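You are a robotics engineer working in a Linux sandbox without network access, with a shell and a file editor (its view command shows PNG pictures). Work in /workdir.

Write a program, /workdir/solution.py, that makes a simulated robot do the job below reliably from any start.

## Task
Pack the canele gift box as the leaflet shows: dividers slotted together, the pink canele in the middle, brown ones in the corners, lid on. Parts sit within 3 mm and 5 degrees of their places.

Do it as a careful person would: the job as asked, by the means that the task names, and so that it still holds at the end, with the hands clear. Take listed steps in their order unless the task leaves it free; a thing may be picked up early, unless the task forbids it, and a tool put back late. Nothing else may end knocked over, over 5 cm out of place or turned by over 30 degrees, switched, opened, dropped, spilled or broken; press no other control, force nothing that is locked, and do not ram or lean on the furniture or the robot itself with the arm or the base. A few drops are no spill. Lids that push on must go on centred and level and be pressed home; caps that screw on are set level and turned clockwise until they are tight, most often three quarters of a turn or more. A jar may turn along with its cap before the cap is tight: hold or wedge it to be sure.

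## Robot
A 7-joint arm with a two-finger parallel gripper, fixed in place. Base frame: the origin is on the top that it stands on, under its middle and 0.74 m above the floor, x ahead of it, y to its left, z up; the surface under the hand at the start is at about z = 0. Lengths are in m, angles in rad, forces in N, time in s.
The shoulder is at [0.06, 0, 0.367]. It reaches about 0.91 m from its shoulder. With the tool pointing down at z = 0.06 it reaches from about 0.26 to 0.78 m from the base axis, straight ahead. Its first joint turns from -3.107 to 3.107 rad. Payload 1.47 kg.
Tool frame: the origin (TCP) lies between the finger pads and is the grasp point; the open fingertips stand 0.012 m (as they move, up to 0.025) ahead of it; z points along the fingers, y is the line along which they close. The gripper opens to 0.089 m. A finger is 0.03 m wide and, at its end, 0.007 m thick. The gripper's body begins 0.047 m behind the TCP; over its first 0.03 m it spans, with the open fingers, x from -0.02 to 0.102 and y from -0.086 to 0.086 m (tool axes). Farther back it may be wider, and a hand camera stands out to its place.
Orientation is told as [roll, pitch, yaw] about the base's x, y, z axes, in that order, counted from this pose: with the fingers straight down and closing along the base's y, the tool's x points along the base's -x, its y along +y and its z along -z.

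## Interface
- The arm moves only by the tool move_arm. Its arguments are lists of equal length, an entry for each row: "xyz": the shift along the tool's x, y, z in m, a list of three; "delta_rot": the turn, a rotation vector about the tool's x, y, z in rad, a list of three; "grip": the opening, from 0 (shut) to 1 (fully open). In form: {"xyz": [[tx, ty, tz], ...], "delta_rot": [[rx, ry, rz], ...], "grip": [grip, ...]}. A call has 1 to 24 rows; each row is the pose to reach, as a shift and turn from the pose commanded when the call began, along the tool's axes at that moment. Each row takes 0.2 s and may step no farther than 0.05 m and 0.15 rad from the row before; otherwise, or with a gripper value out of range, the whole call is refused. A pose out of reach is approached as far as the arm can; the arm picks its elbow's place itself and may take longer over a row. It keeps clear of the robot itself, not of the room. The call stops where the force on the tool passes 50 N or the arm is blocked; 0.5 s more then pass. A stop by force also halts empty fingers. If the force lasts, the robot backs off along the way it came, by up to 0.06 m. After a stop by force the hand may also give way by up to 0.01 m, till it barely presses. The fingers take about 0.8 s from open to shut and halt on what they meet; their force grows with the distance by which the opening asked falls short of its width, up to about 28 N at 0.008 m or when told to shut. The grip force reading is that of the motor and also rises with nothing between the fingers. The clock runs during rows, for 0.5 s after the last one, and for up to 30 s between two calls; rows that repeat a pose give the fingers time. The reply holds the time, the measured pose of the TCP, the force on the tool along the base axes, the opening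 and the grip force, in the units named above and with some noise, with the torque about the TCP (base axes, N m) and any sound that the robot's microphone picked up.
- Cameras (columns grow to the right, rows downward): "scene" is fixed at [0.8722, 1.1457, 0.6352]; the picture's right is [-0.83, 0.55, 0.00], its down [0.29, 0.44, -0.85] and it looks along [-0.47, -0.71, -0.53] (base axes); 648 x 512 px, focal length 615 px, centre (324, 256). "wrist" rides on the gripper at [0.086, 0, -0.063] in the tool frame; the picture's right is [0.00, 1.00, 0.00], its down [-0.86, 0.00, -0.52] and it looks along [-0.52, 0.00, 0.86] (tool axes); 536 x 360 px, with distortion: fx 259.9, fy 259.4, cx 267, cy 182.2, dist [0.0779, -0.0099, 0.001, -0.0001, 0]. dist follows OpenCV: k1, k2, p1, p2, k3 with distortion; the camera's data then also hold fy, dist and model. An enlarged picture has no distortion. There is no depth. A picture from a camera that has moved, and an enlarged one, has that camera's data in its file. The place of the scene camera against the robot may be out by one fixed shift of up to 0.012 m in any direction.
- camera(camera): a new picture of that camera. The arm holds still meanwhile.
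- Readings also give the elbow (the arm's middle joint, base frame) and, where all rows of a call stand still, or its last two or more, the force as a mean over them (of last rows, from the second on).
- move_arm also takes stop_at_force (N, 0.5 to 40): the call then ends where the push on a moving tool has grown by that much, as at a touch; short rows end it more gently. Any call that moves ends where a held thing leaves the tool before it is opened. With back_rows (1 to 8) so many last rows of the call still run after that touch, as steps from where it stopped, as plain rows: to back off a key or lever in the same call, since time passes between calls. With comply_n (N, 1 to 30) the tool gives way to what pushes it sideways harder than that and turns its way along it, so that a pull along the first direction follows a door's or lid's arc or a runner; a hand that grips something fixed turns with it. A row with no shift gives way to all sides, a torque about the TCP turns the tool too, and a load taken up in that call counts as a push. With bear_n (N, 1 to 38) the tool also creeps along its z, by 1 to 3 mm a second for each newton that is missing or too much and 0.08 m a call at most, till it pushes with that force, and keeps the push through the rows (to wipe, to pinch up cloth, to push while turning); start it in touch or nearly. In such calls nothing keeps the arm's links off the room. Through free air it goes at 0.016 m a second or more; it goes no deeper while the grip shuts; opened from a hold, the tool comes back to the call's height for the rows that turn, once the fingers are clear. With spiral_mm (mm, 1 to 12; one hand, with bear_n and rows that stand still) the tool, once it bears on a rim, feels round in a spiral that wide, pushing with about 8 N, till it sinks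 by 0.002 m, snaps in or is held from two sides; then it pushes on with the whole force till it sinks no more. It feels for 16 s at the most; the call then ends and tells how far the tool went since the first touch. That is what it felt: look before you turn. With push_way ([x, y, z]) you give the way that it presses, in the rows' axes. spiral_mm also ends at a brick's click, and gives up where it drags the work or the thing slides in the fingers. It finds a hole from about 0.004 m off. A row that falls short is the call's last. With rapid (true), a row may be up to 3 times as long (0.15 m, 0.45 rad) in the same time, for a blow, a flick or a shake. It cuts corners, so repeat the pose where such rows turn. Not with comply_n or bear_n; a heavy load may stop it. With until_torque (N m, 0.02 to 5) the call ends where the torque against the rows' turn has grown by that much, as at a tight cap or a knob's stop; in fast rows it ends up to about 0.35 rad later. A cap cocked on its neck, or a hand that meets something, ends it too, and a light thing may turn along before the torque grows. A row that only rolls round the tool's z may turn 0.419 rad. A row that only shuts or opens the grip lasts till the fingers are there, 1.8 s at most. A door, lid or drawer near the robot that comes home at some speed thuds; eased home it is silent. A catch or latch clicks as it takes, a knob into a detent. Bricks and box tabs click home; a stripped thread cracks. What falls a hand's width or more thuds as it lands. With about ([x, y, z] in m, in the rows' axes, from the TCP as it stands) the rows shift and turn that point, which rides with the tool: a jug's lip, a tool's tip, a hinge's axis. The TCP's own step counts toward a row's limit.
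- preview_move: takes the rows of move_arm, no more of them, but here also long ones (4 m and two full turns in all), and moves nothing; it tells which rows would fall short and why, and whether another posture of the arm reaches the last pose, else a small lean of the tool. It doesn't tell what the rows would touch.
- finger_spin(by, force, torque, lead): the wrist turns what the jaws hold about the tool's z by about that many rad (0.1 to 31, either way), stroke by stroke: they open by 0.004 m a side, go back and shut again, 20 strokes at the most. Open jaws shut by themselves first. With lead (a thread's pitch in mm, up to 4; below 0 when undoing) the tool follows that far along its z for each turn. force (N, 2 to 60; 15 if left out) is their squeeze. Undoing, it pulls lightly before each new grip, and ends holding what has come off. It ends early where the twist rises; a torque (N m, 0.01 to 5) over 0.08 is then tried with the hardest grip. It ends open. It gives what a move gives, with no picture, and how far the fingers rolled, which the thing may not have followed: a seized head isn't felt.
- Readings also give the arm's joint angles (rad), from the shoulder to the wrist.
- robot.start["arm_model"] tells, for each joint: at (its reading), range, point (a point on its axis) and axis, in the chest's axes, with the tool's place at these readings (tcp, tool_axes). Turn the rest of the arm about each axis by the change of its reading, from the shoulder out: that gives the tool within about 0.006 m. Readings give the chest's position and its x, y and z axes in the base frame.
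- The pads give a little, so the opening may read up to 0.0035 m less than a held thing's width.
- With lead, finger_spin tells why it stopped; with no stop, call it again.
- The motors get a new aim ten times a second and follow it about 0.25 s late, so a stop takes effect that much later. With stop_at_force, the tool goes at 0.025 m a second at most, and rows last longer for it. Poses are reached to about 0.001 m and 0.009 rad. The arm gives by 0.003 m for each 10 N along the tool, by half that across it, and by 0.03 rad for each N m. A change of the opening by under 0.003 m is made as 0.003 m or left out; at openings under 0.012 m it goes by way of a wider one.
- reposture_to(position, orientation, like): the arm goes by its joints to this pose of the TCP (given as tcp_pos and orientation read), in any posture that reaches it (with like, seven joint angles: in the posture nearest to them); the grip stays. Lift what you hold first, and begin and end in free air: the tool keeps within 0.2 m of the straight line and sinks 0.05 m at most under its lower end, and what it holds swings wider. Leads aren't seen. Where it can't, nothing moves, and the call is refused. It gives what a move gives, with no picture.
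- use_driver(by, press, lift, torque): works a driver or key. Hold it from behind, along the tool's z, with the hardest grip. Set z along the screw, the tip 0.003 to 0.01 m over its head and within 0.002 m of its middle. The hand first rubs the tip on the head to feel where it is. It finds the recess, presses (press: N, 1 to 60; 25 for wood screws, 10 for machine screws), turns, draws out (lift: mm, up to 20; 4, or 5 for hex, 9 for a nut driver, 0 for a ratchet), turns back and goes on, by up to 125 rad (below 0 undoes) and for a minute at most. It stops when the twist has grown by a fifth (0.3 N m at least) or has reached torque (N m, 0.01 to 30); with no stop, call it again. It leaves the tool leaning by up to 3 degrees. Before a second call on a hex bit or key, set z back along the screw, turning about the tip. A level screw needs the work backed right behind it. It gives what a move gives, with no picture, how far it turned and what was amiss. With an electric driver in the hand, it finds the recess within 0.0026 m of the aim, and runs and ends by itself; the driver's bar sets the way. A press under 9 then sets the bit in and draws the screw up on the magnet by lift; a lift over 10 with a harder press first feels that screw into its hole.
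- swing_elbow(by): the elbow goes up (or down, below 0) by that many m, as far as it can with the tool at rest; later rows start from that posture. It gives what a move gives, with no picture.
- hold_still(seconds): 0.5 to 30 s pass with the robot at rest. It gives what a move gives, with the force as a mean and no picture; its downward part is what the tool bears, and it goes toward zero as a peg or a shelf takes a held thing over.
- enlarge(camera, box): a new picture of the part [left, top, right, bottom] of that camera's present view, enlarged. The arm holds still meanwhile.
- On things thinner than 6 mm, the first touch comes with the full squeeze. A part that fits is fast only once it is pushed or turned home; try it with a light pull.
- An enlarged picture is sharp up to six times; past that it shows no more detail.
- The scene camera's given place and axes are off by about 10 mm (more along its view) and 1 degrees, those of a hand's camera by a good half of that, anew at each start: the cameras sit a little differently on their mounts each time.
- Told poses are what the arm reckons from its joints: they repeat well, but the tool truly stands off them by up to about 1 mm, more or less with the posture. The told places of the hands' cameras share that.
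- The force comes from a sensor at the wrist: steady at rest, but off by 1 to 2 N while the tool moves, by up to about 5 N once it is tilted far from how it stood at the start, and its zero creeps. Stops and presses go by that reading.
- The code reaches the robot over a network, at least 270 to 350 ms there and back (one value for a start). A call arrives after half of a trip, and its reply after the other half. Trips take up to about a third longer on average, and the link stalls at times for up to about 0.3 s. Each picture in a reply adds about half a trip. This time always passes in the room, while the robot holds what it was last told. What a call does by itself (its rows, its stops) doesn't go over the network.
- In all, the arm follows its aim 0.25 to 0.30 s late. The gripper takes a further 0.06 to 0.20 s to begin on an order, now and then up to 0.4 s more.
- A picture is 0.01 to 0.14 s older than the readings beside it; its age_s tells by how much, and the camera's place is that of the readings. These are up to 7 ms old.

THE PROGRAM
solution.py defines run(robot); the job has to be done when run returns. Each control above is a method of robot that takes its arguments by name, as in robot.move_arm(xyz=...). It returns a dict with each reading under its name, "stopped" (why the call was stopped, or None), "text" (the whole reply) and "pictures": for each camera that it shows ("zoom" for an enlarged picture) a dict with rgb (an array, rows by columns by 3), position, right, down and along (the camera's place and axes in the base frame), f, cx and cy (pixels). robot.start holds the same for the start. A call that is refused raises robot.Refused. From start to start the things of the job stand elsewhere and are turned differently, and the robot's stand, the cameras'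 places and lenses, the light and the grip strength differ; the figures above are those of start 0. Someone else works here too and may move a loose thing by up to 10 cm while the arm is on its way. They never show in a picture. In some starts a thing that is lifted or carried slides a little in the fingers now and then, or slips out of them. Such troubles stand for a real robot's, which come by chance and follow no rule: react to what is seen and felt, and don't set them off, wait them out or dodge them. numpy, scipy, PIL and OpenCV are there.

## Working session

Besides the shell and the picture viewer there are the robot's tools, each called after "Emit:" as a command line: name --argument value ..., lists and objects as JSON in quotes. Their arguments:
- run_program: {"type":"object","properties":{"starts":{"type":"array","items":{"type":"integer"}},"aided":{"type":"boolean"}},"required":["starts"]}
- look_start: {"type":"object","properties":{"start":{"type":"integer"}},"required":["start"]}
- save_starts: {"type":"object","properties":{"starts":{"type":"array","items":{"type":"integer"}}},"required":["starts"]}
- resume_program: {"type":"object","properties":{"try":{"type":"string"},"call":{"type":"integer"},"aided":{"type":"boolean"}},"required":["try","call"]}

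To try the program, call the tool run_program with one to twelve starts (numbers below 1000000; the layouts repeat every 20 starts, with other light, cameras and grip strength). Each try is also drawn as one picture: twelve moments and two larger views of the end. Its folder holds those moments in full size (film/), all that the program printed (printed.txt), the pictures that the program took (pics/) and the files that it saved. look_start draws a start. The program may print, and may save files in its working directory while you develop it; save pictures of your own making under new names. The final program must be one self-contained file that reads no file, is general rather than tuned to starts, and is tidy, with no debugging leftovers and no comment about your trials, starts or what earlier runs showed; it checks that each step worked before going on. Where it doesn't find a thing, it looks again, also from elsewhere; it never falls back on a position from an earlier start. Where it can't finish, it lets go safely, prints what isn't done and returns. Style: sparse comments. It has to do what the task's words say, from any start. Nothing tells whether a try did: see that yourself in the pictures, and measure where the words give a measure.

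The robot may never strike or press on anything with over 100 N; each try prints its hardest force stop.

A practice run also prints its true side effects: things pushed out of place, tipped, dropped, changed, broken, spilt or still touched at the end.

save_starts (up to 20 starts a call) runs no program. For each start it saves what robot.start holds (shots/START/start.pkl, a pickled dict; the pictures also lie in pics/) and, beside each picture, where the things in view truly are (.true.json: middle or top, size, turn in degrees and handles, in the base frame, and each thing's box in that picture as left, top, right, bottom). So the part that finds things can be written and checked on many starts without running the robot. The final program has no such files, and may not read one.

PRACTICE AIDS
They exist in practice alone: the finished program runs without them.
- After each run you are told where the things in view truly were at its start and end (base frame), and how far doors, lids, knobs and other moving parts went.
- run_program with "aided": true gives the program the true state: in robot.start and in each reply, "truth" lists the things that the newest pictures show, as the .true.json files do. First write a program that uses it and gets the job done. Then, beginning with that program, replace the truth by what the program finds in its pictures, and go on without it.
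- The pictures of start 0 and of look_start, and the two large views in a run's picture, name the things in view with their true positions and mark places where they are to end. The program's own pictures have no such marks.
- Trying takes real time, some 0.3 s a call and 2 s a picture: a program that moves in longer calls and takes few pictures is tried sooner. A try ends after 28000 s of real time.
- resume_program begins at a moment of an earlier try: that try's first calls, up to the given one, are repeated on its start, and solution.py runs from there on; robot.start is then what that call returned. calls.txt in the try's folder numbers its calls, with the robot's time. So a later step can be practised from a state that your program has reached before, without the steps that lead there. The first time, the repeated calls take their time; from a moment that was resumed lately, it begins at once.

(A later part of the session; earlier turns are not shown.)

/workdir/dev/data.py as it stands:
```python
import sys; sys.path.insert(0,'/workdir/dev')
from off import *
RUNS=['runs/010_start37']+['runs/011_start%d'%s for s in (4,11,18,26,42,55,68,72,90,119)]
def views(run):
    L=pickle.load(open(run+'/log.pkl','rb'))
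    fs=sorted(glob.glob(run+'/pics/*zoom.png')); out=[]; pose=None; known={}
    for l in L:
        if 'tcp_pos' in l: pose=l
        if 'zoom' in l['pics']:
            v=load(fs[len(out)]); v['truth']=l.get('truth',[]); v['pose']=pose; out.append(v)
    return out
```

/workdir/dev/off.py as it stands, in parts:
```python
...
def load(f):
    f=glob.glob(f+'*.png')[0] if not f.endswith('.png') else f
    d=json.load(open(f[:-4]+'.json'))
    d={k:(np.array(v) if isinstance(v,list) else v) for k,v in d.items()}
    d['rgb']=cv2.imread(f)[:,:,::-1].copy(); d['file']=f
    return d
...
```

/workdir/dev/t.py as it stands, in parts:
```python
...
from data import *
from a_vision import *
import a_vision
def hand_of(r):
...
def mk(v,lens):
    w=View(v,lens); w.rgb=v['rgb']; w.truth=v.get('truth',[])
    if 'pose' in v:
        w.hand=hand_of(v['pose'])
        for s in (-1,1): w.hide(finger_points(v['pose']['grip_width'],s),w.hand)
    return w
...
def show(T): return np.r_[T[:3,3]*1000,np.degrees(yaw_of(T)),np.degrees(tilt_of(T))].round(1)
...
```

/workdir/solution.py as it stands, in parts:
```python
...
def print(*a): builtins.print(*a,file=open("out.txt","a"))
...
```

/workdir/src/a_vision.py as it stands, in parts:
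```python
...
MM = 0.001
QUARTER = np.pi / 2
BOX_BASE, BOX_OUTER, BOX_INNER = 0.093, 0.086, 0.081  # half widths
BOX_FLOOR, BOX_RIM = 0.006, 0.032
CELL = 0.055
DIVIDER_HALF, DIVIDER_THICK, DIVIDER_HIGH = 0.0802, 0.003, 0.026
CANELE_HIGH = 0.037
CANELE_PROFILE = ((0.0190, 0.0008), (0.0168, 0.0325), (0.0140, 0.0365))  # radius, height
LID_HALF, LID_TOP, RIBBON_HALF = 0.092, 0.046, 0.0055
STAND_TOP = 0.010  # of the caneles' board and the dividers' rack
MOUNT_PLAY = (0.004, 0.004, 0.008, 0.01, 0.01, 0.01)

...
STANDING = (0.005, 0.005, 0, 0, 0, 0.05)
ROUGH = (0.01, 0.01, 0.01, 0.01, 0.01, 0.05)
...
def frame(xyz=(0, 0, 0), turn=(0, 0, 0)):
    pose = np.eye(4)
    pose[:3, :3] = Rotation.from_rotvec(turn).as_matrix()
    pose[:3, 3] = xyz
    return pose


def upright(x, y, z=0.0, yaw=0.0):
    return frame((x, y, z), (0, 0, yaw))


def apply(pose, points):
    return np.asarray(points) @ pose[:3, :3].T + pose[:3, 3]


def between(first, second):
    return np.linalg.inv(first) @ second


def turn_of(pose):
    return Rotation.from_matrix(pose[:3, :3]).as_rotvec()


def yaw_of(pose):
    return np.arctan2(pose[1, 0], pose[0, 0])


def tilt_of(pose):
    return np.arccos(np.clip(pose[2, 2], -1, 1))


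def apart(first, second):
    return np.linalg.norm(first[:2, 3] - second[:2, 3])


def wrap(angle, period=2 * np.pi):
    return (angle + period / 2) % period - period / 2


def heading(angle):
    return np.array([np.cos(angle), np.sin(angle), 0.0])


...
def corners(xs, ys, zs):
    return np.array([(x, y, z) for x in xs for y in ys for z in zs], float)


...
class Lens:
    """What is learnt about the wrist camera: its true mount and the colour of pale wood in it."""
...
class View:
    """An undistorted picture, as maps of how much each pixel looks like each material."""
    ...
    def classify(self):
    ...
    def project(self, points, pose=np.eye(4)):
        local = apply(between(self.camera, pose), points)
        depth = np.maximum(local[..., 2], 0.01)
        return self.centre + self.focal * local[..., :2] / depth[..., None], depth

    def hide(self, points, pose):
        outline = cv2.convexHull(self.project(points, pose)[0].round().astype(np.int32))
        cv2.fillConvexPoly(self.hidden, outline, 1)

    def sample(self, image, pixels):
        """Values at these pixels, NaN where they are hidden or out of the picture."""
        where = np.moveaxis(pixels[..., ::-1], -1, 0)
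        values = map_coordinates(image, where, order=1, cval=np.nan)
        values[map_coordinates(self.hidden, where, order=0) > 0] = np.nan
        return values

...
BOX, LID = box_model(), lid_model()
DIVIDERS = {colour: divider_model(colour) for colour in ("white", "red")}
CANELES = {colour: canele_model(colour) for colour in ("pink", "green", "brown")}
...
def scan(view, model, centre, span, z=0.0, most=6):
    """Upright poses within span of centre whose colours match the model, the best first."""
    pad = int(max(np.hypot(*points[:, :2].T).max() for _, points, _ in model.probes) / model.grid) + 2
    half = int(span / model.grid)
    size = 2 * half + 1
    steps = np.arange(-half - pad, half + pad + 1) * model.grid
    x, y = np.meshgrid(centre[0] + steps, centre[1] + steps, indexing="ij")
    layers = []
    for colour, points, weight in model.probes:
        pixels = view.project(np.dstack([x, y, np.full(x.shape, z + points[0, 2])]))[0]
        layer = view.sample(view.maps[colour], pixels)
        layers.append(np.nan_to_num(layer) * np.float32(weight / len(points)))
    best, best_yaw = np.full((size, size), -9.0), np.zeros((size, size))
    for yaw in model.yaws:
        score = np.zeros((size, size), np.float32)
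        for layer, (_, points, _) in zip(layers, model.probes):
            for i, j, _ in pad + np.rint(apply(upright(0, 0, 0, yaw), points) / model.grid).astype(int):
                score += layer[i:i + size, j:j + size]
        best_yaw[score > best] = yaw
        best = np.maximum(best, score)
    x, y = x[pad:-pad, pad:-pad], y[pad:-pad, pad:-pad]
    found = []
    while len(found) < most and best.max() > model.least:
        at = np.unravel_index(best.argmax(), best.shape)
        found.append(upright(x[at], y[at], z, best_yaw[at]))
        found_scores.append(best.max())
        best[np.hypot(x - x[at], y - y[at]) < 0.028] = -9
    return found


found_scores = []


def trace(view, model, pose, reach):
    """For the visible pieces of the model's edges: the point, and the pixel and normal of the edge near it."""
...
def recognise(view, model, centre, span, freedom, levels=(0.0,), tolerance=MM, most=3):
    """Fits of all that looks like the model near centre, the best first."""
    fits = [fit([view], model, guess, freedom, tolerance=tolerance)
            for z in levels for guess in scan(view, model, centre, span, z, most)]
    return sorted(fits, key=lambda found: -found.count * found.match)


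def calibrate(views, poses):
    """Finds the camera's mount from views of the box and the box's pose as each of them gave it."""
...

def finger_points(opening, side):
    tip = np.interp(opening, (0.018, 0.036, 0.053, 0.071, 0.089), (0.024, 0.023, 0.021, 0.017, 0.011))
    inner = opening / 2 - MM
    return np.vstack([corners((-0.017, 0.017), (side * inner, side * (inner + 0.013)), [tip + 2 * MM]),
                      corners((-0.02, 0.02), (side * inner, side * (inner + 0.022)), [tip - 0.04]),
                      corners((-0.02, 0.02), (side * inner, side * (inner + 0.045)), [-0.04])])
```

```bash
cd /workdir && python - <<'E'
s=open('src/a_vision.py').read()
s=s.replace("((0.0190, 0.0008), (0.0168, 0.0325), (0.0140, 0.0365))","((0.0187, 0.002), (0.01655, 0.032), (0.014, 0.036))")
s=s.replace("0.092, 0.046, 0.0055","0.092, 0.046, 0.0053")
s=s.replace("        found_scores.append(best.max())\n","").replace("found_scores = []\n\n\n","")
i=s.index("def finger_points(")
s=s[:i]+'''def find_leaflet(view, box):
    """Pose of the leaflet's front foot with x pointing away from it, or None."""
    steps = np.arange(-0.4, 0.4, 0.004)
    x, y = np.meshgrid(box[0, 3] + steps, box[1, 3] + steps, indexing="ij")
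    paper = view.sample(view.maps["white"], view.project(np.dstack([x, y, 0 * x]))[0]) > 0.4
    paper = cv2.morphologyEx(paper.astype(np.uint8), cv2.MORPH_CLOSE, np.ones((2, 2)))
    paper = cv2.morphologyEx(paper, cv2.MORPH_OPEN, np.ones((7, 7)))
    count, labels, stats, _ = cv2.connectedComponentsWithStats(paper)
    if count < 2:
        return None
    sheet = labels == 1 + stats[1:, cv2.CC_STAT_AREA].argmax()
    outline = cv2.approxPolyDP(cv2.convexHull(np.c_[x[sheet], y[sheet]].astype(np.float32)), 0.01, True)[:, 0]
    ends = np.stack([outline, np.roll(outline, -1, 0)], 1)
    first, second = ends[np.linalg.norm(ends.mean(1) - box[:2, 3], axis=1).argmin()].astype(float)
    if np.linalg.norm(second - first) < LEAFLET_HALF:
        return None
    foot = upright(*(first + second) / 2, 0, np.arctan2(*(second - first)[::-1]) + QUARTER)
    return foot if between(foot, box)[0, 3] > 0 else foot @ upright(0, 0, 0, np.pi)
'''
s=s.replace("MOUNT_PLAY = (","LEAFLET_HALF, LEAFLET_HIGH, LEAFLET_LEAN = 0.21, 0.265, np.radians(25)\nMOUNT_PLAY = (",1)
open('src/a_vision.py','w').write(s)
E
cat > src/b_arm.py <<'E'


# ---------------------------------------------------------------- arm

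SHOULDER = np.array([0.06, 0.0, 0.367])
FULL_OPENING = 0.0888
FINGERS_DOWN = np.diag([1.0, -1.0, -1.0, 1.0])
TOLD_ZERO = np.diag([-1.0, 1.0, -1.0])  # the tool's axes at an orientation reading of zero
CAMERA_AT = np.array([0.086, 0.0, -0.063])


class Trouble(Exception):
    """A step did not work; it may be tried again."""


def hand_at(point, facing, tilt=0.0):
    """Fingers down, the camera on the side `facing`; with tilt they point that way too."""
    return upright(*point, facing) @ FINGERS_DOWN @ frame(turn=(0, tilt, 0))


def vantage(spot, distance, facing, tilt):
    """A hand pose that has the spot in the part of the picture that the fingers leave free."""
    sight = np.array([-np.sin(0.35), 0, np.cos(0.35)])
    return hand_at(spot, facing, tilt) @ frame(-CAMERA_AT - distance * sight)


def raised(pose, height):
    return frame((0, 0, height)) @ pose


def bearing(point):
    return np.arctan2(point[1] - SHOULDER[1], point[0] - SHOULDER[0])


def wrist_turn(hand):
    return wrap(yaw_of(hand) - bearing(hand[:3, 3]))


def fingertip(opening):
    return np.interp(opening, (0.018, 0.036, 0.053, 0.071, 0.089), (0.024, 0.023, 0.021, 0.017, 0.011))


def finger_points(opening, side):
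    tip, inner = fingertip(opening), opening / 2 - MM
    return np.vstack([corners((-0.017, 0.017), (side * inner, side * (inner + 0.013)), [tip + 2 * MM]),
                      corners((-0.02, 0.02), (side * inner, side * (inner + 0.022)), [tip - 0.04]),
                      corners((-0.02, 0.02), (side * inner, side * (inner + 0.045)), [-0.04])])


def arm_points(hand, opening):
    """Points on the fingers, the hand and the forearm, and how thick the arm is around each."""
    y = opening / 2 + np.array([0.0, 0.004, 0.009])
    thin = np.vstack([corners(np.linspace(-0.015, 0.015, 5), np.r_[y, -y], fingertip(opening) - np.array([0, 0.02])),
                      corners(np.linspace(-0.02, 0.11, 8), np.linspace(-0.086, 0.086, 9), [-0.047]),
                      corners([-0.07], (-0.03, 0, 0.03), (-0.09, -0.13))])
    neck = apply(hand, corners([0], [0], (-0.14, -0.19, -0.247)))
    back = SHOULDER - neck[-1]
    back -= hand[:3, 2] * (back @ hand[:3, 2])
    wrist = neck[-1] + 0.076 * back / np.linalg.norm(back)
    sag = np.sqrt(max(0.325 ** 2 - np.sum((wrist - SHOULDER) ** 2) / 4, 0))
    elbow = (wrist + SHOULDER) / 2 + (0, 0, 0.8 * sag)
    thick = np.vstack([neck, np.linspace(wrist, elbow, 7)])
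    return np.vstack([apply(hand, thin), thick]), np.r_[np.zeros(len(thin)), np.full(len(thick), 0.052)]


class Arm:
    def __init__(self, robot):
        self.robot = robot
        self.read(robot.start)
        self.aim = self.pose.copy()
        self.opening = min(self.width, FULL_OPENING)

    def read(self, reply):
        self.pose = frame(reply["tcp_pos"])
        self.pose[:3, :3] = Rotation.from_euler("xyz", reply["orientation"]).as_matrix() @ TOLD_ZERO
        self.width, self.squeeze = reply["grip_width"], reply["grip_force"]
        self.joints = reply["joint angles"]
        return reply

    @property
    def height(self):
        return self.pose[2, 3]

    def rows(self, poses):
        steps = [between(self.aim, pose) for pose in poses]
        return dict(xyz=[step[:3, 3].tolist() for step in steps], delta_rot=[turn_of(step).tolist() for step in steps],
                    grip=[self.opening / FULL_OPENING] * len(steps))

    def path(self, goal, step, eased):
        """Poses along the straight line, turning the way that the last joint allows."""
        start = self.aim
        spin = wrist_turn(goal) - wrist_turn(start) + wrap(bearing(goal[:3, 3]) - bearing(start[:3, 3]))
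        if abs(wrap(spin)) < 0.3:
            spin = wrap(spin)
        rest = turn_of(between(upright(0, 0, 0, spin) @ start, goal))
        shift = goal[:3, 3] - start[:3, 3]
        count = max(np.linalg.norm(shift) / step, (abs(spin) + np.linalg.norm(rest)) / 0.14, 0.5)
        count = int(np.ceil(count * (QUARTER if eased else 1)))
        poses = []
        for t in np.arange(1, count + 1) / count:
            t = (1 - np.cos(np.pi * t)) / 2 if eased else t
            pose = upright(0, 0, 0, t * spin) @ start @ frame(turn=t * rest)
            pose[:3, 3] = start[:3, 3] + t * shift
            poses.append(pose)
        return poses

    def move(self, goal, step=0.045, opening=None, touch=None, eased=False):
        """Goes to the pose. With touch (N) it tells whether it met something; any other stop is trouble."""
        if opening is not None:
            self.opening = opening
        poses = self.path(goal, step, eased)
        for first in range(0, len(poses), 20):
            part = poses[first:first + 20]
            options = {"stop_at_force": touch} if touch else {}
            stopped = self.read(self.robot.move_arm(**self.rows(part), **options))["stopped"]
            if stopped:
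                passed = [self.aim] + part
                self.aim = min(passed, key=lambda pose: np.linalg.norm(between(pose, self.pose)[:3] - np.eye(4)[:3]))
                self.aim[2, 3] = self.height
            else:
                self.aim = part[-1]
            # The arm stops up to half a millimetre beside its aim, so readings only trim the reckoning.
            error = between(self.aim, self.pose)
            astray = np.linalg.norm(error[:3, 3]) > 0.004 or np.linalg.norm(turn_of(error)) > 0.03
            gain = 1.0 if astray else 0.25
            self.aim = self.aim @ frame(gain * error[:3, 3], gain * turn_of(error))
            if stopped and touch:
                return True
            if stopped:
                raise Trouble(f"the move was stopped: {stopped}")
        if np.linalg.norm(self.pose[:3, 3] - goal[:3, 3]) > 0.01:
            raise Trouble("the hand fell short of its goal")
        return False

    def rise(self, height, step=0.03):
        if self.aim[2, 3] < height - MM:
            self.move(raised(self.aim, height - self.aim[2, 3]), step)

    def grip(self, opening):
        self.opening = opening
        self.read(self.robot.move_arm(**self.rows([self.aim])))

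    def reaches(self, goal):
        return "would fall short" not in self.robot.preview_move(**self.rows([goal]))

    def settle_posture(self, goal):
        """Goes there with the elbow up, from where all of the table is in reach."""
        angles = Rotation.from_matrix(goal[:3, :3] @ TOLD_ZERO).as_euler("xyz")
        like = [bearing(goal[:3, 3]), 0.0, 0.0, 2.0, 0.0, 1.0, -wrist_turn(goal)]
        try:
            self.read(self.robot.reposture_to(position=goal[:3, 3].tolist(), orientation=angles.tolist(), like=like))
            self.aim = self.pose.copy()
        except self.robot.Refused:
            self.move(goal)
            self.read(self.robot.swing_elbow(by=0.3))
E
cat > src/c_task.py <<'E'


# ---------------------------------------------------------------- the job

# Places in the box, whose x points away from the leaflet
DIVIDER_PLACES = [("white", upright(x * CELL / 2, 0, BOX_FLOOR, QUARTER)) for x in (-1, 1)] \
    + [("red", upright(0, y * CELL / 2, BOX_FLOOR)) for y in (-1, 1)]
CANELE_PLACES = [(colour, upright(x * CELL, y * CELL, BOX_FLOOR)) for colour, cells in (
    ("pink", [(0, 0)]), ("green", [(0, 1), (1, 0), (-1, 0), (0, -1)]),
    ("brown", [(1, 1), (-1, 1), (1, -1), (-1, -1)])) for x, y in cells]

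DIVIDER_GRASP = frame((0.004, 0, 0.037)) @ FINGERS_DOWN
CANELE_GRASP = 0.0505  # the fingertips stay above the dividers when the canele is set down
CANELE_OPENING = 0.043
TRIES = 5


class Packer:
    def __init__(self, robot):
        self.robot = robot
        self.arm = Arm(robot)
        self.lens = Lens()
        self.wrist = robot.start["pictures"]["wrist"]
        self.camera_in_hand = between(self.arm.pose, View(self.wrist, self.lens).told)
        self.box = self.leaflet = None
        self.last_seen = {}
        self.caneles = []

    # ------------------------------------------------------------ looking

    def look(self, points=None):
        """A wrist picture, enlarged to these points."""
        size = np.array(self.wrist["rgb"].shape[1::-1], float)
        corner, extent = np.zeros(2), size
        if points is not None:
            local = apply(np.linalg.inv(self.arm.pose @ self.camera_in_hand @ self.lens.mount), points)
            pixels = self.wrist["f"] * local[:, :2] / local[:, 2:] + (self.wrist["cx"], self.wrist["cy"])
            pixels = np.clip(pixels, 0, size)
            extent = size * np.clip(1.08 * (np.ptp(pixels, axis=0) / size).max(), 0.2, 1)
            corner = np.clip((pixels.min(0) + pixels.max(0) - extent) / 2, 0, size - extent)
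        box = [int(round(v)) for v in np.r_[corner, corner + extent]]
        view = View(self.robot.enlarge(camera="wrist", box=box)["pictures"]["zoom"], self.lens)
        for side in (-1, 1):
            view.hide(finger_points(self.arm.width, side), self.arm.pose)
        return view

    def look_at(self, pose, half, high):
        return self.look(apply(pose, corners((-half, half), (-half, half), (0, high))))

    @property
    def outward(self):
        return yaw_of(self.box)

    def overview(self, spot, distance=0.34):
        spot = np.array([spot[0], spot[1], 0.0])
        excess = np.linalg.norm((spot - SHOULDER)[:2]) - 0.62
        facing = self.outward if excess < 0 else bearing(spot)
        self.arm.rise(0.1)
        self.arm.move(vantage(spot, distance, facing, 0.26 + np.clip(2 * excess, 0, 0.5)), opening=FULL_OPENING)
        return self.look()

    def behind_leaflet(self, pose):
        if self.leaflet is None:
            return False
        x, y = between(self.leaflet, pose)[:2, 3]
        return x < 0.012 and abs(y) < LEAFLET_HALF + 0.02

    def in_box(self, pose):
        return abs(between(self.box, pose)[:2, 3]).max() < BOX_OUTER

    def search(self, kind, spotted):
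        """Looks where things of this kind were last seen, then all along the table."""
        spots = [apply(self.box, (x, y, 0)) for x in (0, 0.12) for y in (0.22, -0.22, 0.42, -0.42, 0)]
        spots = [spot for spot in spots if np.linalg.norm((spot - SHOULDER)[:2]) < 0.9]
        if kind in self.last_seen:
            near = self.last_seen[kind]
            spots = [near] + sorted(spots, key=lambda spot: np.linalg.norm(spot - near))
        for spot in spots:
            found = [pose for pose in spotted(self.overview(spot), spot) if not self.behind_leaflet(pose)]
            if found:
                self.last_seen[kind] = found[0][:3, 3]
                return found
        raise Trouble(f"no {kind} is to be seen")

    def clearance(self, hand, opening, caneles=(), blocks=()):
        """How near the arm comes to the table, the leaflet, caneles and blocks (pose, half width, top)."""
        points, thickness = arm_points(hand, opening)
        return (self.distance(points, caneles, blocks) - thickness).min()

    def distance(self, points, caneles=(), blocks=()):
        z = points[:, 2]
        gaps = [z]
        if self.leaflet is not None:
            x, y, _ = apply(np.linalg.inv(self.leaflet), points).T
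            gaps.append(np.max([x * np.cos(LEAFLET_LEAN) + z * np.sin(LEAFLET_LEAN),
                                abs(y) - LEAFLET_HALF, z - LEAFLET_HIGH], 0))
        for pose in caneles:
            gaps.append(np.maximum(np.linalg.norm(points[:, :2] - pose[:2, 3], axis=1) - 0.019, z - 0.048))
        for pose, half, top in blocks:
            gaps.append(np.maximum(abs(apply(np.linalg.inv(pose), points)[:, :2]).max(1) - half, z - top))
        return np.min(gaps, 0)

    # ------------------------------------------------------------ the box

    def spot_box(self, view, centre, span):
        fits = recognise(view, BOX, centre, span, ROUGH, (-0.02, -0.01, 0, 0.01, 0.02), 1.5 * MM, 2)
        return fits[0].pose if fits and fits[0].match > 0.8 and fits[0].count > 30 else None

    def find_box(self):
        scene = self.robot.start["pictures"]["scene"]
        middle = bearing(np.array(scene["position"]) - np.array(scene["along"]) * scene["position"][2] / scene["along"][2])
        self.arm.rise(0.36)
        for radius in (0.52, 0.62):
            for facing in middle + np.array([0, -0.45, 0.45, -0.9, 0.9]):
                spot = SHOULDER * (1, 1, 0) + radius * heading(facing)
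                self.arm.settle_posture(vantage(spot, 0.45, facing, 0.26))
                box = self.spot_box(self.look(), spot, 0.3)
                if box is not None:
                    self.box = upright(*box[:2, 3], 0, facing + wrap(yaw_of(box) - facing, QUARTER))
                    return
        raise Trouble("the box is not to be seen")

    def take_box_pose(self, pose, outward=None):
        outward = self.outward if outward is None else outward
        self.box = upright(*pose[:2, 3], 0, outward + wrap(yaw_of(pose) - outward, QUARTER))

    def get_bearings(self):
        """Finds the box and the leaflet, and calibrates the camera on the box from several sides."""
        self.lens.mount = np.eye(4)
        self.find_box()
        for facing in self.outward + np.array([0, -1, 1]) * QUARTER:
            self.arm.move(vantage(self.box[:3, 3], 0.42, facing, 0.1))
            wide = self.look()
            self.leaflet = find_leaflet(wide, self.box)
            if self.leaflet is not None:
                self.take_box_pose(self.box, yaw_of(self.leaflet))
                break
        views, poses = [], []
        for turn, ahead, aside, height in ((-1, 0.03, -0.03, 0.17), (0, 0.04, 0.06, 0.2), (1, 0.03, 0.03, 0.17),
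                                           (0, 0.025, 0.035, 0.11), (0, 0.025, -0.035, 0.11)):
            side = self.box @ upright(0, 0, 0, turn * QUARTER)
            self.arm.move(hand_at(apply(side, (ahead, aside, height)), yaw_of(side)))
            views.append(self.look_at(self.box, 0.115, BOX_RIM))
            poses.append(self.spot_box(views[-1], self.box[:2, 3], 0.04))
            if poses[-1] is None:
                raise Trouble("the box is no longer where it was")
        box, match = calibrate(views, poses)
        if match < 0.7:
            raise Trouble("the pictures of the box do not agree")
        self.take_box_pose(box)
        steps = np.linspace(-0.05, 0.05, 11)
        pixels = views[1].project(corners(steps, steps, [BOX_FLOOR]), self.box)[0]
        self.lens.tint = np.array([np.nanmedian(views[1].sample(views[1].chroma[..., k], pixels)) for k in (0, 1)])
        wide.classify()
        self.leaflet = find_leaflet(wide, self.box) if self.leaflet is not None else None
        for kind, model in (("divider", DIVIDERS["red"]), ("canele", CANELES["green"])):
            for pose in scan(wide, model, self.box[:2, 3], 0.35, STAND_TOP, 1):
                self.last_seen[kind] = pose[:3, 3]
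        if "divider" in self.last_seen:
            self.last_seen["lid"] = self.box[:3, 3] + 1.8 * (self.last_seen["divider"] - self.box[:3, 3])

    def track_box(self, view):
        """Updates the box's pose from this picture; tells whether it showed the box."""
        found = fit([view], BOX, self.box, STANDING, (0.004, 0.002, 0.0015), 0.7 * MM)
        if found.match < 0.55 or found.doubt[:2].max() > 0.5 * MM:
            fits = recognise(view, BOX, self.box[:2, 3], 0.14, STANDING, tolerance=0.7 * MM, most=5)
            if not fits or fits[0].match < 0.65 or fits[0].count < 20 or fits[0].doubt[:2].max() > 0.5 * MM:
                return False
            found = fits[0]
        self.take_box_pose(found.pose)
        return True

    def inspect(self):
        """A picture of the box from straight above."""
        self.arm.rise(0.1)
        for distance, half in ((0.28, 0.11), (0.4, 0.25), (0.28, 0.11), (0.34, 0.25)):
            self.arm.move(vantage(self.box[:3, 3], distance, self.outward, 0.35), opening=FULL_OPENING)
            before = self.box
            view = self.look_at(self.box, half, CANELE_HIGH)
            if self.track_box(view) and apart(before, self.box) < 0.015 and half < 0.2:
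                return view
        raise Trouble("the box is not to be seen")

    def line_up(self, hover):
        """Goes to hover(), a pose over the box, until a picture from there confirms the box's place."""
        for _ in range(4):
            self.arm.move(hover(), 0.03, eased=True)
            before = self.box
            if not self.track_box(self.look()):
                self.arm.move(hand_at(apply(self.box, (0.06, 0, 0.22)), self.outward), 0.03, eased=True)
                if not self.track_box(self.look()):
                    break
            elif apart(before, self.box) < 0.01:
                return
        raise Trouble("the box is not to be seen")

    # ------------------------------------------------------------ dividers

    def handy(self, pose):
        """The divider's pose, with the end that suits the wrist as its x."""
        return min((pose, pose @ upright(0, 0, 0, np.pi)),
                   key=lambda p: abs(wrap(yaw_of(p) - (self.outward + wrap(bearing(p[:3, 3]) - self.outward) / 2))))

    def fetch_divider(self, colour):
        """Takes a divider of this colour and returns its pose in the hand."""
        model = DIVIDERS[colour]

        def spotted(view, spot):
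            poses = [pose for pose in scan(view, model, spot, 0.2, STAND_TOP) if not self.in_box(pose)]
            fits = [fit([view], model, pose, STANDING, (0.004, 0.002), MM) for pose in poses]
            return [pose for pose, found in zip(poses, fits) if found.match > 0.35]

        pose = self.handy(self.search("divider", spotted)[0])
        for _ in range(3):
            self.arm.move(pose @ frame((0.012, 0, 0.045)) @ DIVIDER_GRASP, opening=0.018)
            view = self.look(apply(pose, corners((-0.09, 0.095), (-0.02, 0.02), (0, DIVIDER_HIGH))))
            poses = scan(view, model, pose[:2, 3], 0.012, STAND_TOP, 1)
            if not poses:
                raise Trouble(f"the {colour} divider is no longer there")
            found = fit([view], model, self.handy(poses[0]), STANDING, (0.005, 0.003, 0.0015))
            aside, pose = abs(between(pose, found.pose)[1, 3]), found.pose
            if aside < 0.003 and found.match > 0.6 and found.doubt[0] < MM:
                break
        else:
            raise Trouble(f"the {colour} divider is not clearly seen")
        self.arm.move(pose @ frame((0, 0, 0.02)) @ DIVIDER_GRASP)
        if self.arm.move(pose @ DIVIDER_GRASP, 0.004, touch=5):
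            raise Trouble("the fingers met something beside the divider")
        self.arm.grip(0)
        if not 0.0015 < self.arm.width < 0.006:
            raise Trouble("the fingers missed the divider")
        held = between(self.arm.pose, pose)
        self.arm.rise(0.09, 0.012)
        return held

    def divider_in_hand(self, colour, held):
        pose = self.arm.pose @ held
        view = self.look(apply(pose, corners((0.02, 0.09), (-0.01, 0.01), (0, DIVIDER_HIGH))))
        found = fit([view], DIVIDERS[colour], pose, (0.005, 0.002, 0, 0, 0, 0.02), (0.005, 0.003, 0.0015))
        if found.match < 0.5:
            raise Trouble("the divider is not in the fingers as it was")
        return between(self.arm.pose, found.pose)

    def insert_divider(self, colour, place, held):
        def home():
            return self.handy(self.box @ place) @ np.linalg.inv(held)

        for _ in range(3):
            self.line_up(lambda: raised(home() @ frame((0.02, 0, 0)), 0.06))
            held = self.divider_in_hand(colour, held)
            goal = home()
            self.arm.move(raised(goal, 0.033), 0.02)
            for x, y in ((0, 0), (1, 0), (-1, 0), (0, 1), (0, -1), (2, 0), (-2, 0)):
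                aim = goal @ frame((x * 1.2 * MM, y * 1.2 * MM, 0))
                self.arm.move(raised(aim, self.arm.aim[2, 3] - goal[2, 3] + 0.002))
                self.arm.move(raised(aim, -0.003), 0.002, touch=5)
                if self.arm.height < goal[2, 3] + 0.002:
                    self.arm.grip(0.013)
                    return
            self.arm.rise(0.1, 0.01)
        raise Trouble("the divider does not go in")

    def divider_sits(self, view, colour, place):
        found = fit([view], DIVIDERS[colour], self.box @ place, (0.001, 0.003, 0, 0, 0, 0.02), (0.003, 0.0015), MM)
        return found.match > 0.5 and apart(found.pose, self.box @ place) < 0.002

    def pack_divider(self, colour, place):
        self.insert_divider(colour, place, self.fetch_divider(colour))
        if not self.divider_sits(self.inspect(), colour, place):
            raise Trouble("the divider is not in its slots")

    # ------------------------------------------------------------ caneles

    def spot_caneles(self, view, spot, colour):
        seen = [(kind, pose) for kind, model in CANELES.items() for pose in scan(view, model, spot, 0.25, STAND_TOP)]
        self.caneles = [pose for _, pose in seen]
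        loose = [pose for kind, pose in seen if kind == colour and not self.in_box(pose)]
        return sorted(loose, key=lambda pose: apart(pose, self.box))

    def grasp_facing(self, pose):
        """The side for the camera that leaves the fingers most room."""
        others = [other for other in self.caneles if apart(other, pose) > 0.025]

        def merit(turn):
            hand = hand_at(pose[:3, 3] + (0, 0, CANELE_GRASP), self.outward + turn)
            return min(self.clearance(hand, CANELE_OPENING, others), 0.008) - 0.001 * abs(turn)

        return self.outward + max(np.radians(np.arange(-90, 91, 15)), key=merit)

    def pinch(self, width):
        """Closes on a canele with a few newtons."""
        for _ in range(6):
            self.arm.grip(width)
            if 2.6 <= self.arm.squeeze <= 5.2:
                return
            width -= np.clip((3.8 - self.arm.squeeze) / 2.2, -2, 1.5) * MM
            self.arm.grip(width + 0.005)
        raise Trouble("the fingers missed the canele")

    def take_canele(self, pose, facing):
        hand = hand_at(pose[:3, 3] + (0, 0, CANELE_GRASP), facing)
        self.arm.move(raised(hand, 0.016), 0.02, opening=CANELE_OPENING)
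        if self.arm.move(hand, 0.002, touch=3):
            raise Trouble("the fingers met something beside the canele")
        self.pinch(0.032)
        held = between(self.arm.pose, pose)
        held[1, 3] = 0
        return held

    def fetch_canele(self, colour):
        """Takes a canele of this colour and returns its pose in the hand."""
        model = CANELES[colour]
        pose = self.search("canele", lambda view, spot: self.spot_caneles(view, spot, colour))[0]
        facing = self.grasp_facing(pose)
        self.arm.move(hand_at(pose[:3, 3] + (0, 0, 0.085), facing), opening=CANELE_OPENING)
        view = self.look_at(pose, 0.035, CANELE_HIGH)
        poses = scan(view, model, pose[:2, 3], 0.02, STAND_TOP, 1)
        if not poses:
            raise Trouble(f"the {colour} canele is no longer there")
        rough = fit([view], model, poses[0], (0.01, 0.01, 0.008, 0, 0, 0), tolerance=0.9 * MM)
        level = STAND_TOP if rough.pose[2, 3] > STAND_TOP / 2 - MM else 0.0
        found = fit([view], model, upright(*rough.pose[:2, 3], level), (0.005, 0.005, 0, 0, 0, 0), tolerance=0.9 * MM)
        if found.match < 0.6:
            raise Trouble(f"the {colour} canele does not stand upright")
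        held = self.take_canele(found.pose, facing)
        self.arm.rise(CANELE_GRASP + 0.06, 0.01)
        return held

    def canele_in_hand(self, colour, held):
        pose = self.arm.pose @ held
        view = self.look_at(pose, 0.025, CANELE_HIGH)
        fit([view], CANELES[colour], pose, (0.003, 0.002, 0.003, 0.05, 0.05, 0), (0.004, 0.002, 0.0015), 0.9 * MM)
        if self.arm.squeeze < 1:
            raise Trouble("the canele is not in the fingers")
        return held

    def set_canele(self, colour, place, held):
        def home():
            hand = hand_at((0, 0, 0), self.outward)
            return frame((self.box @ place)[:3, 3] - apply(hand, held[:3, 3])) @ hand

        self.line_up(lambda: raised(home(), 0.055))
        held = self.canele_in_hand(colour, held)
        self.arm.move(raised(home(), 0.032), 0.01)
        if self.arm.move(raised(home(), 0.004), 0.003, touch=3):
            raise Trouble("the canele met something above its cell")
        self.arm.move(raised(home(), 0.3 * MM), MM)
        self.arm.grip(CANELE_OPENING - 0.002)
        self.arm.rise(0.075, 0.005)

    def canele_in_cell(self, view, colour, place):
        """Where the canele stands in this cell, or None."""
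        found = fit([view], CANELES[colour], self.box @ place, (0.005, 0.005, 0, 0, 0, 0), tolerance=1.2 * MM)
        return found.pose if found.match > 0.5 else None

    def pack_canele(self, colour, place):
        self.set_canele(colour, place, self.fetch_canele(colour))
        self.canele_in_cell(self.inspect(), colour, place)

    # ------------------------------------------------------------ the lid

    @staticmethod
    def knob_grasp(lid, facing, tilt):
        """The hand with the lower corner of its pads just over the lid, beside the knob's axis."""
        corner = lid[:3, 3] + (0, 0, LID_TOP + 0.003) - heading(facing) * (0.015 - 0.014 * tilt)
        return hand_at(corner, facing, tilt) @ frame((0.015, 0, -fingertip(0.024)))

    def lid_home(self, held):
        """The hand's pose with the lid on the box, from the side that leaves the arm most room."""
        hands = [self.box @ upright(0, 0, BOX_FLOOR, k * QUARTER) @ np.linalg.inv(held) for k in range(4)]
        return max(hands, key=lambda hand: min(self.clearance(hand, 0.04), 0.04) - 0.02 * abs(wrist_turn(hand)))

    def fetch_lid(self):
        def spotted(view, spot):
            return [found.pose for found in recognise(view, LID, spot, 0.25, STANDING, most=2) if found.match > 0.6]

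        lid = self.search("lid", spotted)[0]
        radial = bearing(lid[:3, 3])

        def merit(choice):
            hand = self.knob_grasp(lid, *choice)
            room = min(self.clearance(pose, 0.04) for pose in (hand, self.lid_home(between(hand, lid))))
            return min(room, 0.04) - 0.02 * abs(choice[0] - radial) - 0.03 * choice[1]

        choices = [(radial + turn, tilt) for turn in (-0.4, -0.2, 0, 0.2, 0.4) for tilt in (0.65, 0.8, 0.9)]
        for facing, tilt in sorted(choices, key=merit, reverse=True):
            if self.arm.reaches(frame(0.012 * heading(radial)) @ self.knob_grasp(lid, facing, tilt)):
                break
        else:
            raise Trouble("the lid is out of reach")
        self.arm.move(self.knob_grasp(lid, facing, tilt) @ frame((0.02, 0, -0.05)), opening=0.06)
        found = fit([self.look()], LID, lid, STANDING, tolerance=0.8 * MM)
        if found.match < 0.55:
            raise Trouble("the lid is no longer there")
        hand = self.knob_grasp(found.pose, facing, tilt)
        self.arm.move(raised(hand, 0.03), opening=0.045)
        if self.arm.move(hand, 0.004, touch=5):
            raise Trouble("the fingers met something beside the knob")
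        self.arm.grip(0)
        if not 0.017 < self.arm.width < 0.03:
            raise Trouble("the fingers missed the knob")
        held = between(self.arm.pose, found.pose)
        self.arm.move(raised(self.arm.aim, 0.07), 0.015)
        return held

    def lid_in_hand(self, held):
        view = self.look()
        found = fit([view], LID, self.arm.pose @ held, (0.005, 0.005, 0.005, 0.05, 0.05, 0.05), tolerance=0.8 * MM)
        if found.match < 0.45:
            raise Trouble("the lid is not in the fingers as it was")
        return between(self.arm.pose, found.pose), view

    def pack_lid(self):
        held = self.fetch_lid()
        x, y = between(self.box, self.arm.pose @ held)[:2, 3]
        if x < 0:
            self.arm.move(frame(self.box[:3, :3] @ (-x, np.sign(y) * 0.7 * x, 0)) @ self.arm.aim, 0.025, eased=True)
        aside = self.box[:3, :3] @ (0.0, np.sign(y) * 0.2, 0.12)
        self.arm.move(frame(aside) @ self.lid_home(held), 0.025, eased=True)
        held, view = self.lid_in_hand(held)
        self.arm.move(raised(self.lid_home(held), 0.05), 0.025, eased=True)
        held, view = self.lid_in_hand(held)
        goal = self.lid_home(held)
        self.arm.move(raised(goal, 0.042), 0.01)
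        self.arm.move(raised(goal, -0.004), 0.002, touch=8)
        seated = self.arm.height < goal[2, 3] + 0.002
        self.arm.grip(0.045)
        self.arm.move(raised(self.arm.aim, 0.04), 0.015)
        self.arm.move(vantage(self.box[:3, 3], 0.33, self.outward, 0.35), opening=FULL_OPENING)
        fit([self.look_at(self.box, 0.11, 0.07)], LID, raised(self.box, BOX_FLOOR), (0.005, 0.005, 0.005, 0.05, 0.05, 0.05))
        if not seated:
            raise Trouble("the lid is not home")

    # ------------------------------------------------------------ all of it

    def let_go(self):
        self.arm.grip(min(self.arm.width + 0.012, FULL_OPENING))
        self.arm.rise(0.12)

    def persist(self, step, *args):
        for remaining in range(TRIES, 0, -1):
            try:
                return step(*args)
            except Trouble:
                self.let_go()
                if remaining == 1:
                    raise


def run(robot):
    packer = Packer(robot)
    steps = [("finding the box", packer.get_bearings, ())]
    steps += [(f"a {place[0]} divider", packer.pack_divider, place) for place in DIVIDER_PLACES]
    steps += [(f"a {place[0]} canele", packer.pack_canele, place) for place in CANELE_PLACES]
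    steps += [("the lid", packer.pack_lid, ())]
    for number, (_, step, args) in enumerate(steps):
        try:
            packer.persist(step, *args)
        except Trouble as trouble:
            print(f"Stopped, as {trouble}. Not done: {', '.join(name for name, _, _ in steps[number:])}.")
            return
    print("The gift box is packed.")
E
cat > src/z_hooks.py <<'E'


# ======================= practice hooks (not in the final program)
import pickle as _pickle, sys as _sys, traceback as _tb, functools as _ft
_S = dict(n=0, truth={}, pics=[], clock=0, lens=None)
def _log(*a):
    with open("out.txt", "a") as f: print(*a, file=f)
def _p(T): return "[%.1f %.1f %.1f y%.1f t%.1f]" % (*(T[:3, 3] * 1000), np.degrees(yaw_of(T)), np.degrees(tilt_of(T)))
def _name(model):
    return {id(BOX): "box", id(LID): "lid", **{id(m): "div-" + c for c, m in DIVIDERS.items()}, **{id(m): "can-" + c for c, m in CANELES.items()}}.get(id(model), "?")
_TN = {"box": "paulownia box", "lid": "wooden box lid", "div-white": "box divider", "div-red": "box divider", "can-pink": "berry canele", "can-green": "matcha canele", "can-brown": "plain canele"}
_fit = fit
_FITS = []
def fit(views, model, guess, freedom, *a, **k):
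    f = _fit(views, model, guess, freedom, *a, **k)
    fr = _sys._getframe(1); who = fr.f_code.co_name
    if who in ("<listcomp>", "<genexpr>", "recognise", "spotted", "calibrate") or who.startswith("<"): return f
    t = [t for t in getattr(views[-1], "truth", []) if t["name"] == _TN.get(_name(model))]
    s = ""
    if t:
        mid = apply(f.pose, (0, 0, {"box": .016, "lid": .0355, "div": .013, "can": .0185}[_name(model)[:3]]))
        t = min(t, key=lambda t: np.linalg.norm(t["centre"] - mid))
        s = " err %s tyaw %s ttilt %s" % (((mid - t["centre"]) * 1000).round(1), t["yaw"], t["tilt"])
    d = between(guess, f.pose)
    _log("     fit#%s %s %s %s d%s m%.2f n%d doubt%.2f%s" % (getattr(views[-1], "n", "?"), who, _name(model), _p(f.pose), (d[:3, 3] * 1000).round(1), f.match, f.count, f.doubt[:2].max() * 1000, s))
    _FITS.append(dict(n=[getattr(v, "n", None) for v in views], who=who, model=_name(model), guess=guess, pose=f.pose, match=f.match))
    return f
class _Proxy:
    def __init__(s, r): s._r = r; s.start = r.start; s.Refused = r.Refused
    def __getattr__(s, name):
        def call(**k):
            try: r = getattr(s._r, name)(**k)
            except s._r.Refused as e:
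                _log("   REFUSED", name, e); raise
            _S["n"] += 1
            if "truth" in r: _S["truth"] = r["truth"]
            if "tcp_pos" in r:
                extra = [l for l in r["text"].split("\n") if l.split(":")[0] not in ("clock", "tcp_pos", "orientation", "force", "torque", "grip_width", "grip_force", "joint angles", "elbow", "chest position", "chest axes", "mean force", "joints allow a turn about the tool's z of")]
                _log("   %d %s t%.0f %s F%s w%.1f/%.1f g%.1f q3=%.2f %s %s" % (_S["n"], name[:4], r["clock"], (np.array(r["tcp_pos"]) * 1000).round(1), r["force"], r["grip_width"] * 1000, k["grip"][-1] * 88.8 if "grip" in k else -1, r["grip_force"], r["joint angles"][2], ("touch%s" % k["stop_at_force"]) if "stop_at_force" in k else "", (r["stopped"], extra) if r["stopped"] or extra else ""))
            return r
        return call
_look = Packer.look
def _look2(self, *a, **k):
    v = _look(self, *a, **k); v.n = _S["n"]; v.truth = _S["truth"]
    _S["pics"].append(dict(n=v.n, hand=self.arm.pose.copy(), width=self.arm.width, truth=v.truth, box=self.box, who=[f.name for f in _tb.extract_stack()[-5:-1]]))
    return v
Packer.look = _look2
def _wrap(name):
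    f = getattr(Packer, name)
    @_ft.wraps(f)
    def g(self, *a, **k):
        _log("STEP", name, *[x for x in a if isinstance(x, str)])
        try: r = f(self, *a, **k)
        except Trouble as e:
            _log("TROUBLE", name, e, "call", _S["n"]); print("T", _S["n"], name, e); raise
        if name == "get_bearings":
            _log("  mount", (self.lens.mount[:3, 3] * 1000).round(1), (turn_of(self.lens.mount) * 1000).round(1), "box", _p(self.box), "leaflet", self.leaflet is not None and _p(self.leaflet), self.last_seen)
        _S["lens"] = (self.lens.mount, self.lens.tint); _S["leaflet"] = self.leaflet
        return r
    setattr(Packer, name, g)
for _n in ("get_bearings", "pack_divider", "pack_canele", "pack_lid"): _wrap(_n)
_run = run
def run(robot):
    np.set_printoptions(suppress=True, linewidth=200, precision=3)
    try: _run(_Proxy(robot))
    except Exception:
        _log(_tb.format_exc()); print(_tb.format_exc()[-600:])
    _pickle.dump(dict(pics=_S["pics"], lens=_S["lens"], leaflet=_S.get("leaflet"), fits=_FITS), open("log.pkl", "wb"))
E
cat > build.sh <<'E'
#!/bin/sh
cd /workdir
cat src/a_vision.py src/b_arm.py src/c_task.py > core.py
if [ "$1" = final ]; then cp core.py solution.py; else cat core.py src/z_hooks.py > solution.py; fi
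python -c "import ast;ast.parse(open('solution.py').read())" && python -m pyflakes core.py 2>/dev/null; wc -l solution.py
E
chmod +x build.sh && ./build.sh && sed -i 's/^from a_vision import \*/sys.path.insert(0,"\/workdir")\nfrom core import */; s/^import a_vision/import core/' dev/t.py && cat > dev/t5.py <<'E'
from t import *
for run in RUNS:
    lens=Lens(); lens.mount,tint,box=pickle.load(open(run+'/mount.pkl','rb')); v=views(run)[0]
    L=find_leaflet(mk(v,Lens()),box); lens.tint=tint; L2=find_leaflet(mk(v,lens),box)
    s=int(run.split('start')[1])%20; T={}
    for f in glob.glob(f'shots/{s}/**/*.true.json',recursive=True):
        j=json.load(open(f)); j=j if isinstance(j,list) else j['things']
        for t in j: T[t['name']]=t
    t=T.get('canele box leaflet')
    print(run[9:],L is not None and show(L),L2 is not None and show(L2),t and (t['centre'],t['yaw']))
E
python dev/t5.py
```

```text
1076 solution.py
start37 [255.1 306.6   0.    0.8   0. ] [255.1 304.6   0.    0.8   0. ] ([0.159, 0.369, 0.133], 91.0)
start4 [323.1 322.6   0.   -0.    0. ] [311.1 318.6   0.   -0.    0. ] None
start11 [252.4 412.1   0.   -1.6   0. ] [256.4 408.1   0.   -1.6   0. ] ([0.159, 0.408, 0.133], 88.0)
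start18 [150.7 368.8   0.    0.8   0. ] [156.7 366.8   0.   -0.    0. ] ([0.061, 0.431, 0.133], 91.0)
start26 [ 389.6 -250.3    0.   -90.8    0. ] [ 387.6 -248.3    0.   -91.5    0. ] ([0.322, -0.159, 0.133], -1.0)
start42 [257.9 335.8   0.   -2.5   0. ] [253.9 331.8   0.   -2.4   0. ] None
start55 [263.  403.6   0.   -1.1   0. ] [259.  337.6   0.   -0.    0. ] None
start68 [301.7 255.1   0.   -0.8   0. ] [313.7 329.1   0.   -0.5   0. ] None
start72 [320.2 321.2   0.    0.8   0. ] [312.2 319.2   0.    0.8   0. ] ([0.217, 0.382, 0.133], 92.0)
start90 [308.2 314.7   0.   -0.8   0. ] [308.2 324.7   0.   -0.8   0. ] ([0.212, 0.391, 0.133], 89.0)
start119 [160.1 367.3   0.    0.8   0. ] [158.1 367.3   0.   -0.    0. ] None
```

```bash
cd /workdir && python - <<'E'
s=open('src/a_vision.py').read()
a=s.index('    paper = view.sample(view.maps["white"]'); b=s.index("    count, labels, stats")
s=s[:a]+'''    white = view.sample(view.maps["white"], view.project(np.dstack([x, y, 0 * x]))[0]) > 0.4
    paper = cv2.morphologyEx(cv2.medianBlur(white.astype(np.uint8), 5), cv2.MORPH_OPEN, np.ones((5, 5)))
'''+s[b:]
open('src/a_vision.py','w').write(s)
E
./build.sh && python dev/t5.py
```

```text
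1075 solution.py
start37 [249.1 310.6   0.    1.6   0. ] [247.1 300.6   0.   -0.8   0. ] ([0.159, 0.369, 0.133], 91.0)
start4 [315.1 318.6   0.   -1.7   0. ] [307.1 318.6   0.   -0.    0. ] None
start11 [250.4 412.1   0.   -1.1   0. ] [252.4 404.1   0.   -1.7   0. ] ([0.159, 0.408, 0.133], 88.0)
start18 [148.7 370.8   0.    1.6   0. ] [154.7 368.8   0.    0.8   0. ] ([0.061, 0.431, 0.133], 91.0)
start26 [ 379.6 -254.3    0.   -90.8    0. ] [ 377.6 -252.3    0.   -91.5    0. ] ([0.322, -0.159, 0.133], -1.0)
start42 [253.9 337.8   0.   -2.5   0. ] [249.9 333.8   0.   -2.4   0. ] None
start55 [261.  401.6   0.   -0.6   0. ] [257.  337.6   0.   -0.8   0. ] None
start68 [297.7 255.1   0.   -0.8   0. ] [309.7 325.1   0.   -0.6   0. ] None
start72 [314.2 317.2   0.   -0.    0. ] [310.2 323.2   0.    1.6   0. ] ([0.217, 0.382, 0.133], 92.0)
start90 [304.2 316.7   0.   -0.8   0. ] [304.2 324.7   0.   -0.8   0. ] ([0.212, 0.391, 0.133], 89.0)
start119 [152.1 365.3   0.   -0.8   0. ] [154.1 365.3   0.   -0.    0. ] None
```

Emit:
run_program --starts '[1]' --aided true

```text
start 1: the program ran to its end; ended at 548 s after 333 calls; force stops 0; side effects: bite berry broken; picture: runs/012_start1/film.png
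truly, at the start (base frame, m): paulownia box middle [0.405, 0.373, 0.016], turned 83.0 degrees; box divider middle [0.414, 0.524, 0.023], turned -174.0 degrees; box divider middle [0.41, 0.557, 0.023], turned -174.0 degrees; box divider middle [0.407, 0.591, 0.023], turned -174.0 degrees; box divider middle [0.403, 0.625, 0.023], turned -174.0 degrees; plain canele middle [0.33, 0.045, 0.029], turned 21.0 degrees; plain canele middle [0.325, 0.13, 0.029], turned 107.0 degrees; plain canele middle [0.325, 0.205, 0.029], turned 124.0 degrees; plain canele middle [0.4, 0.055, 0.029], turned 141.0 degrees; matcha canele middle [0.4, 0.13, 0.029], turned 158.0 degrees; matcha canele middle [0.4, 0.205, 0.029], turned 175.0 degrees; matcha canele middle [0.475, 0.055, 0.029], turned -168.0 degrees; matcha canele middle [0.475, 0.13, 0.029], turned -151.0 degrees; berry canele middle [0.475, 0.205, 0.029], turned -134.0 degrees; wooden box lid middle [0.396, 0.768, 0.036], turned 178.0 degrees; canele box leaflet middle [0.158, 0.382, 0.133], turned 89.0 degrees
truly, at the end (base frame, m): paulownia box middle [0.411, 0.372, 0.016], turned 83.0 degrees; box divider middle [0.437, 0.369, 0.019], turned -97.0 degrees; box divider middle [0.384, 0.376, 0.019], turned -97.0 degrees; box divider middle [0.414, 0.399, 0.019], turned 173.0 degrees; box divider middle [0.407, 0.346, 0.019], turned 173.0 degrees; plain canele middle [0.351, 0.324, 0.025], turned 21.0 degrees; plain canele middle [0.363, 0.433, 0.025], turned 107.0 degrees; plain canele middle [0.472, 0.421, 0.025], turned 125.0 degrees; plain canele middle [0.46, 0.311, 0.025], turned 141.0 degrees; matcha canele middle [0.466, 0.366, 0.025], turned 159.0 degrees; matcha canele middle [0.417, 0.427, 0.025],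 turned 175.0 degrees; matcha canele middle [0.406, 0.318, 0.025], turned -169.0 degrees; matcha canele middle [0.356, 0.379, 0.025], turned -151.0 degrees; berry canele middle [0.404, 0.372, 0.023], turned -93.0 degrees; wooden box lid middle [0.396, 0.768, 0.036], turned 178.0 degrees; divider board middle [0.408, 0.573, 0.01], turned 96.0 degrees
T 106 pack_canele the fingers missed the canele
T 324 pack_lid the lid is out of reach
T 326 pack_lid the hand fell short of its goal
T 328 pack_lid the hand fell short of its goal
T 330 pack_lid the hand fell short of its goal
T 332 pack_lid the hand fell short of its goal
Stopped, as the hand fell short of its goal. Not done: the lid.
```

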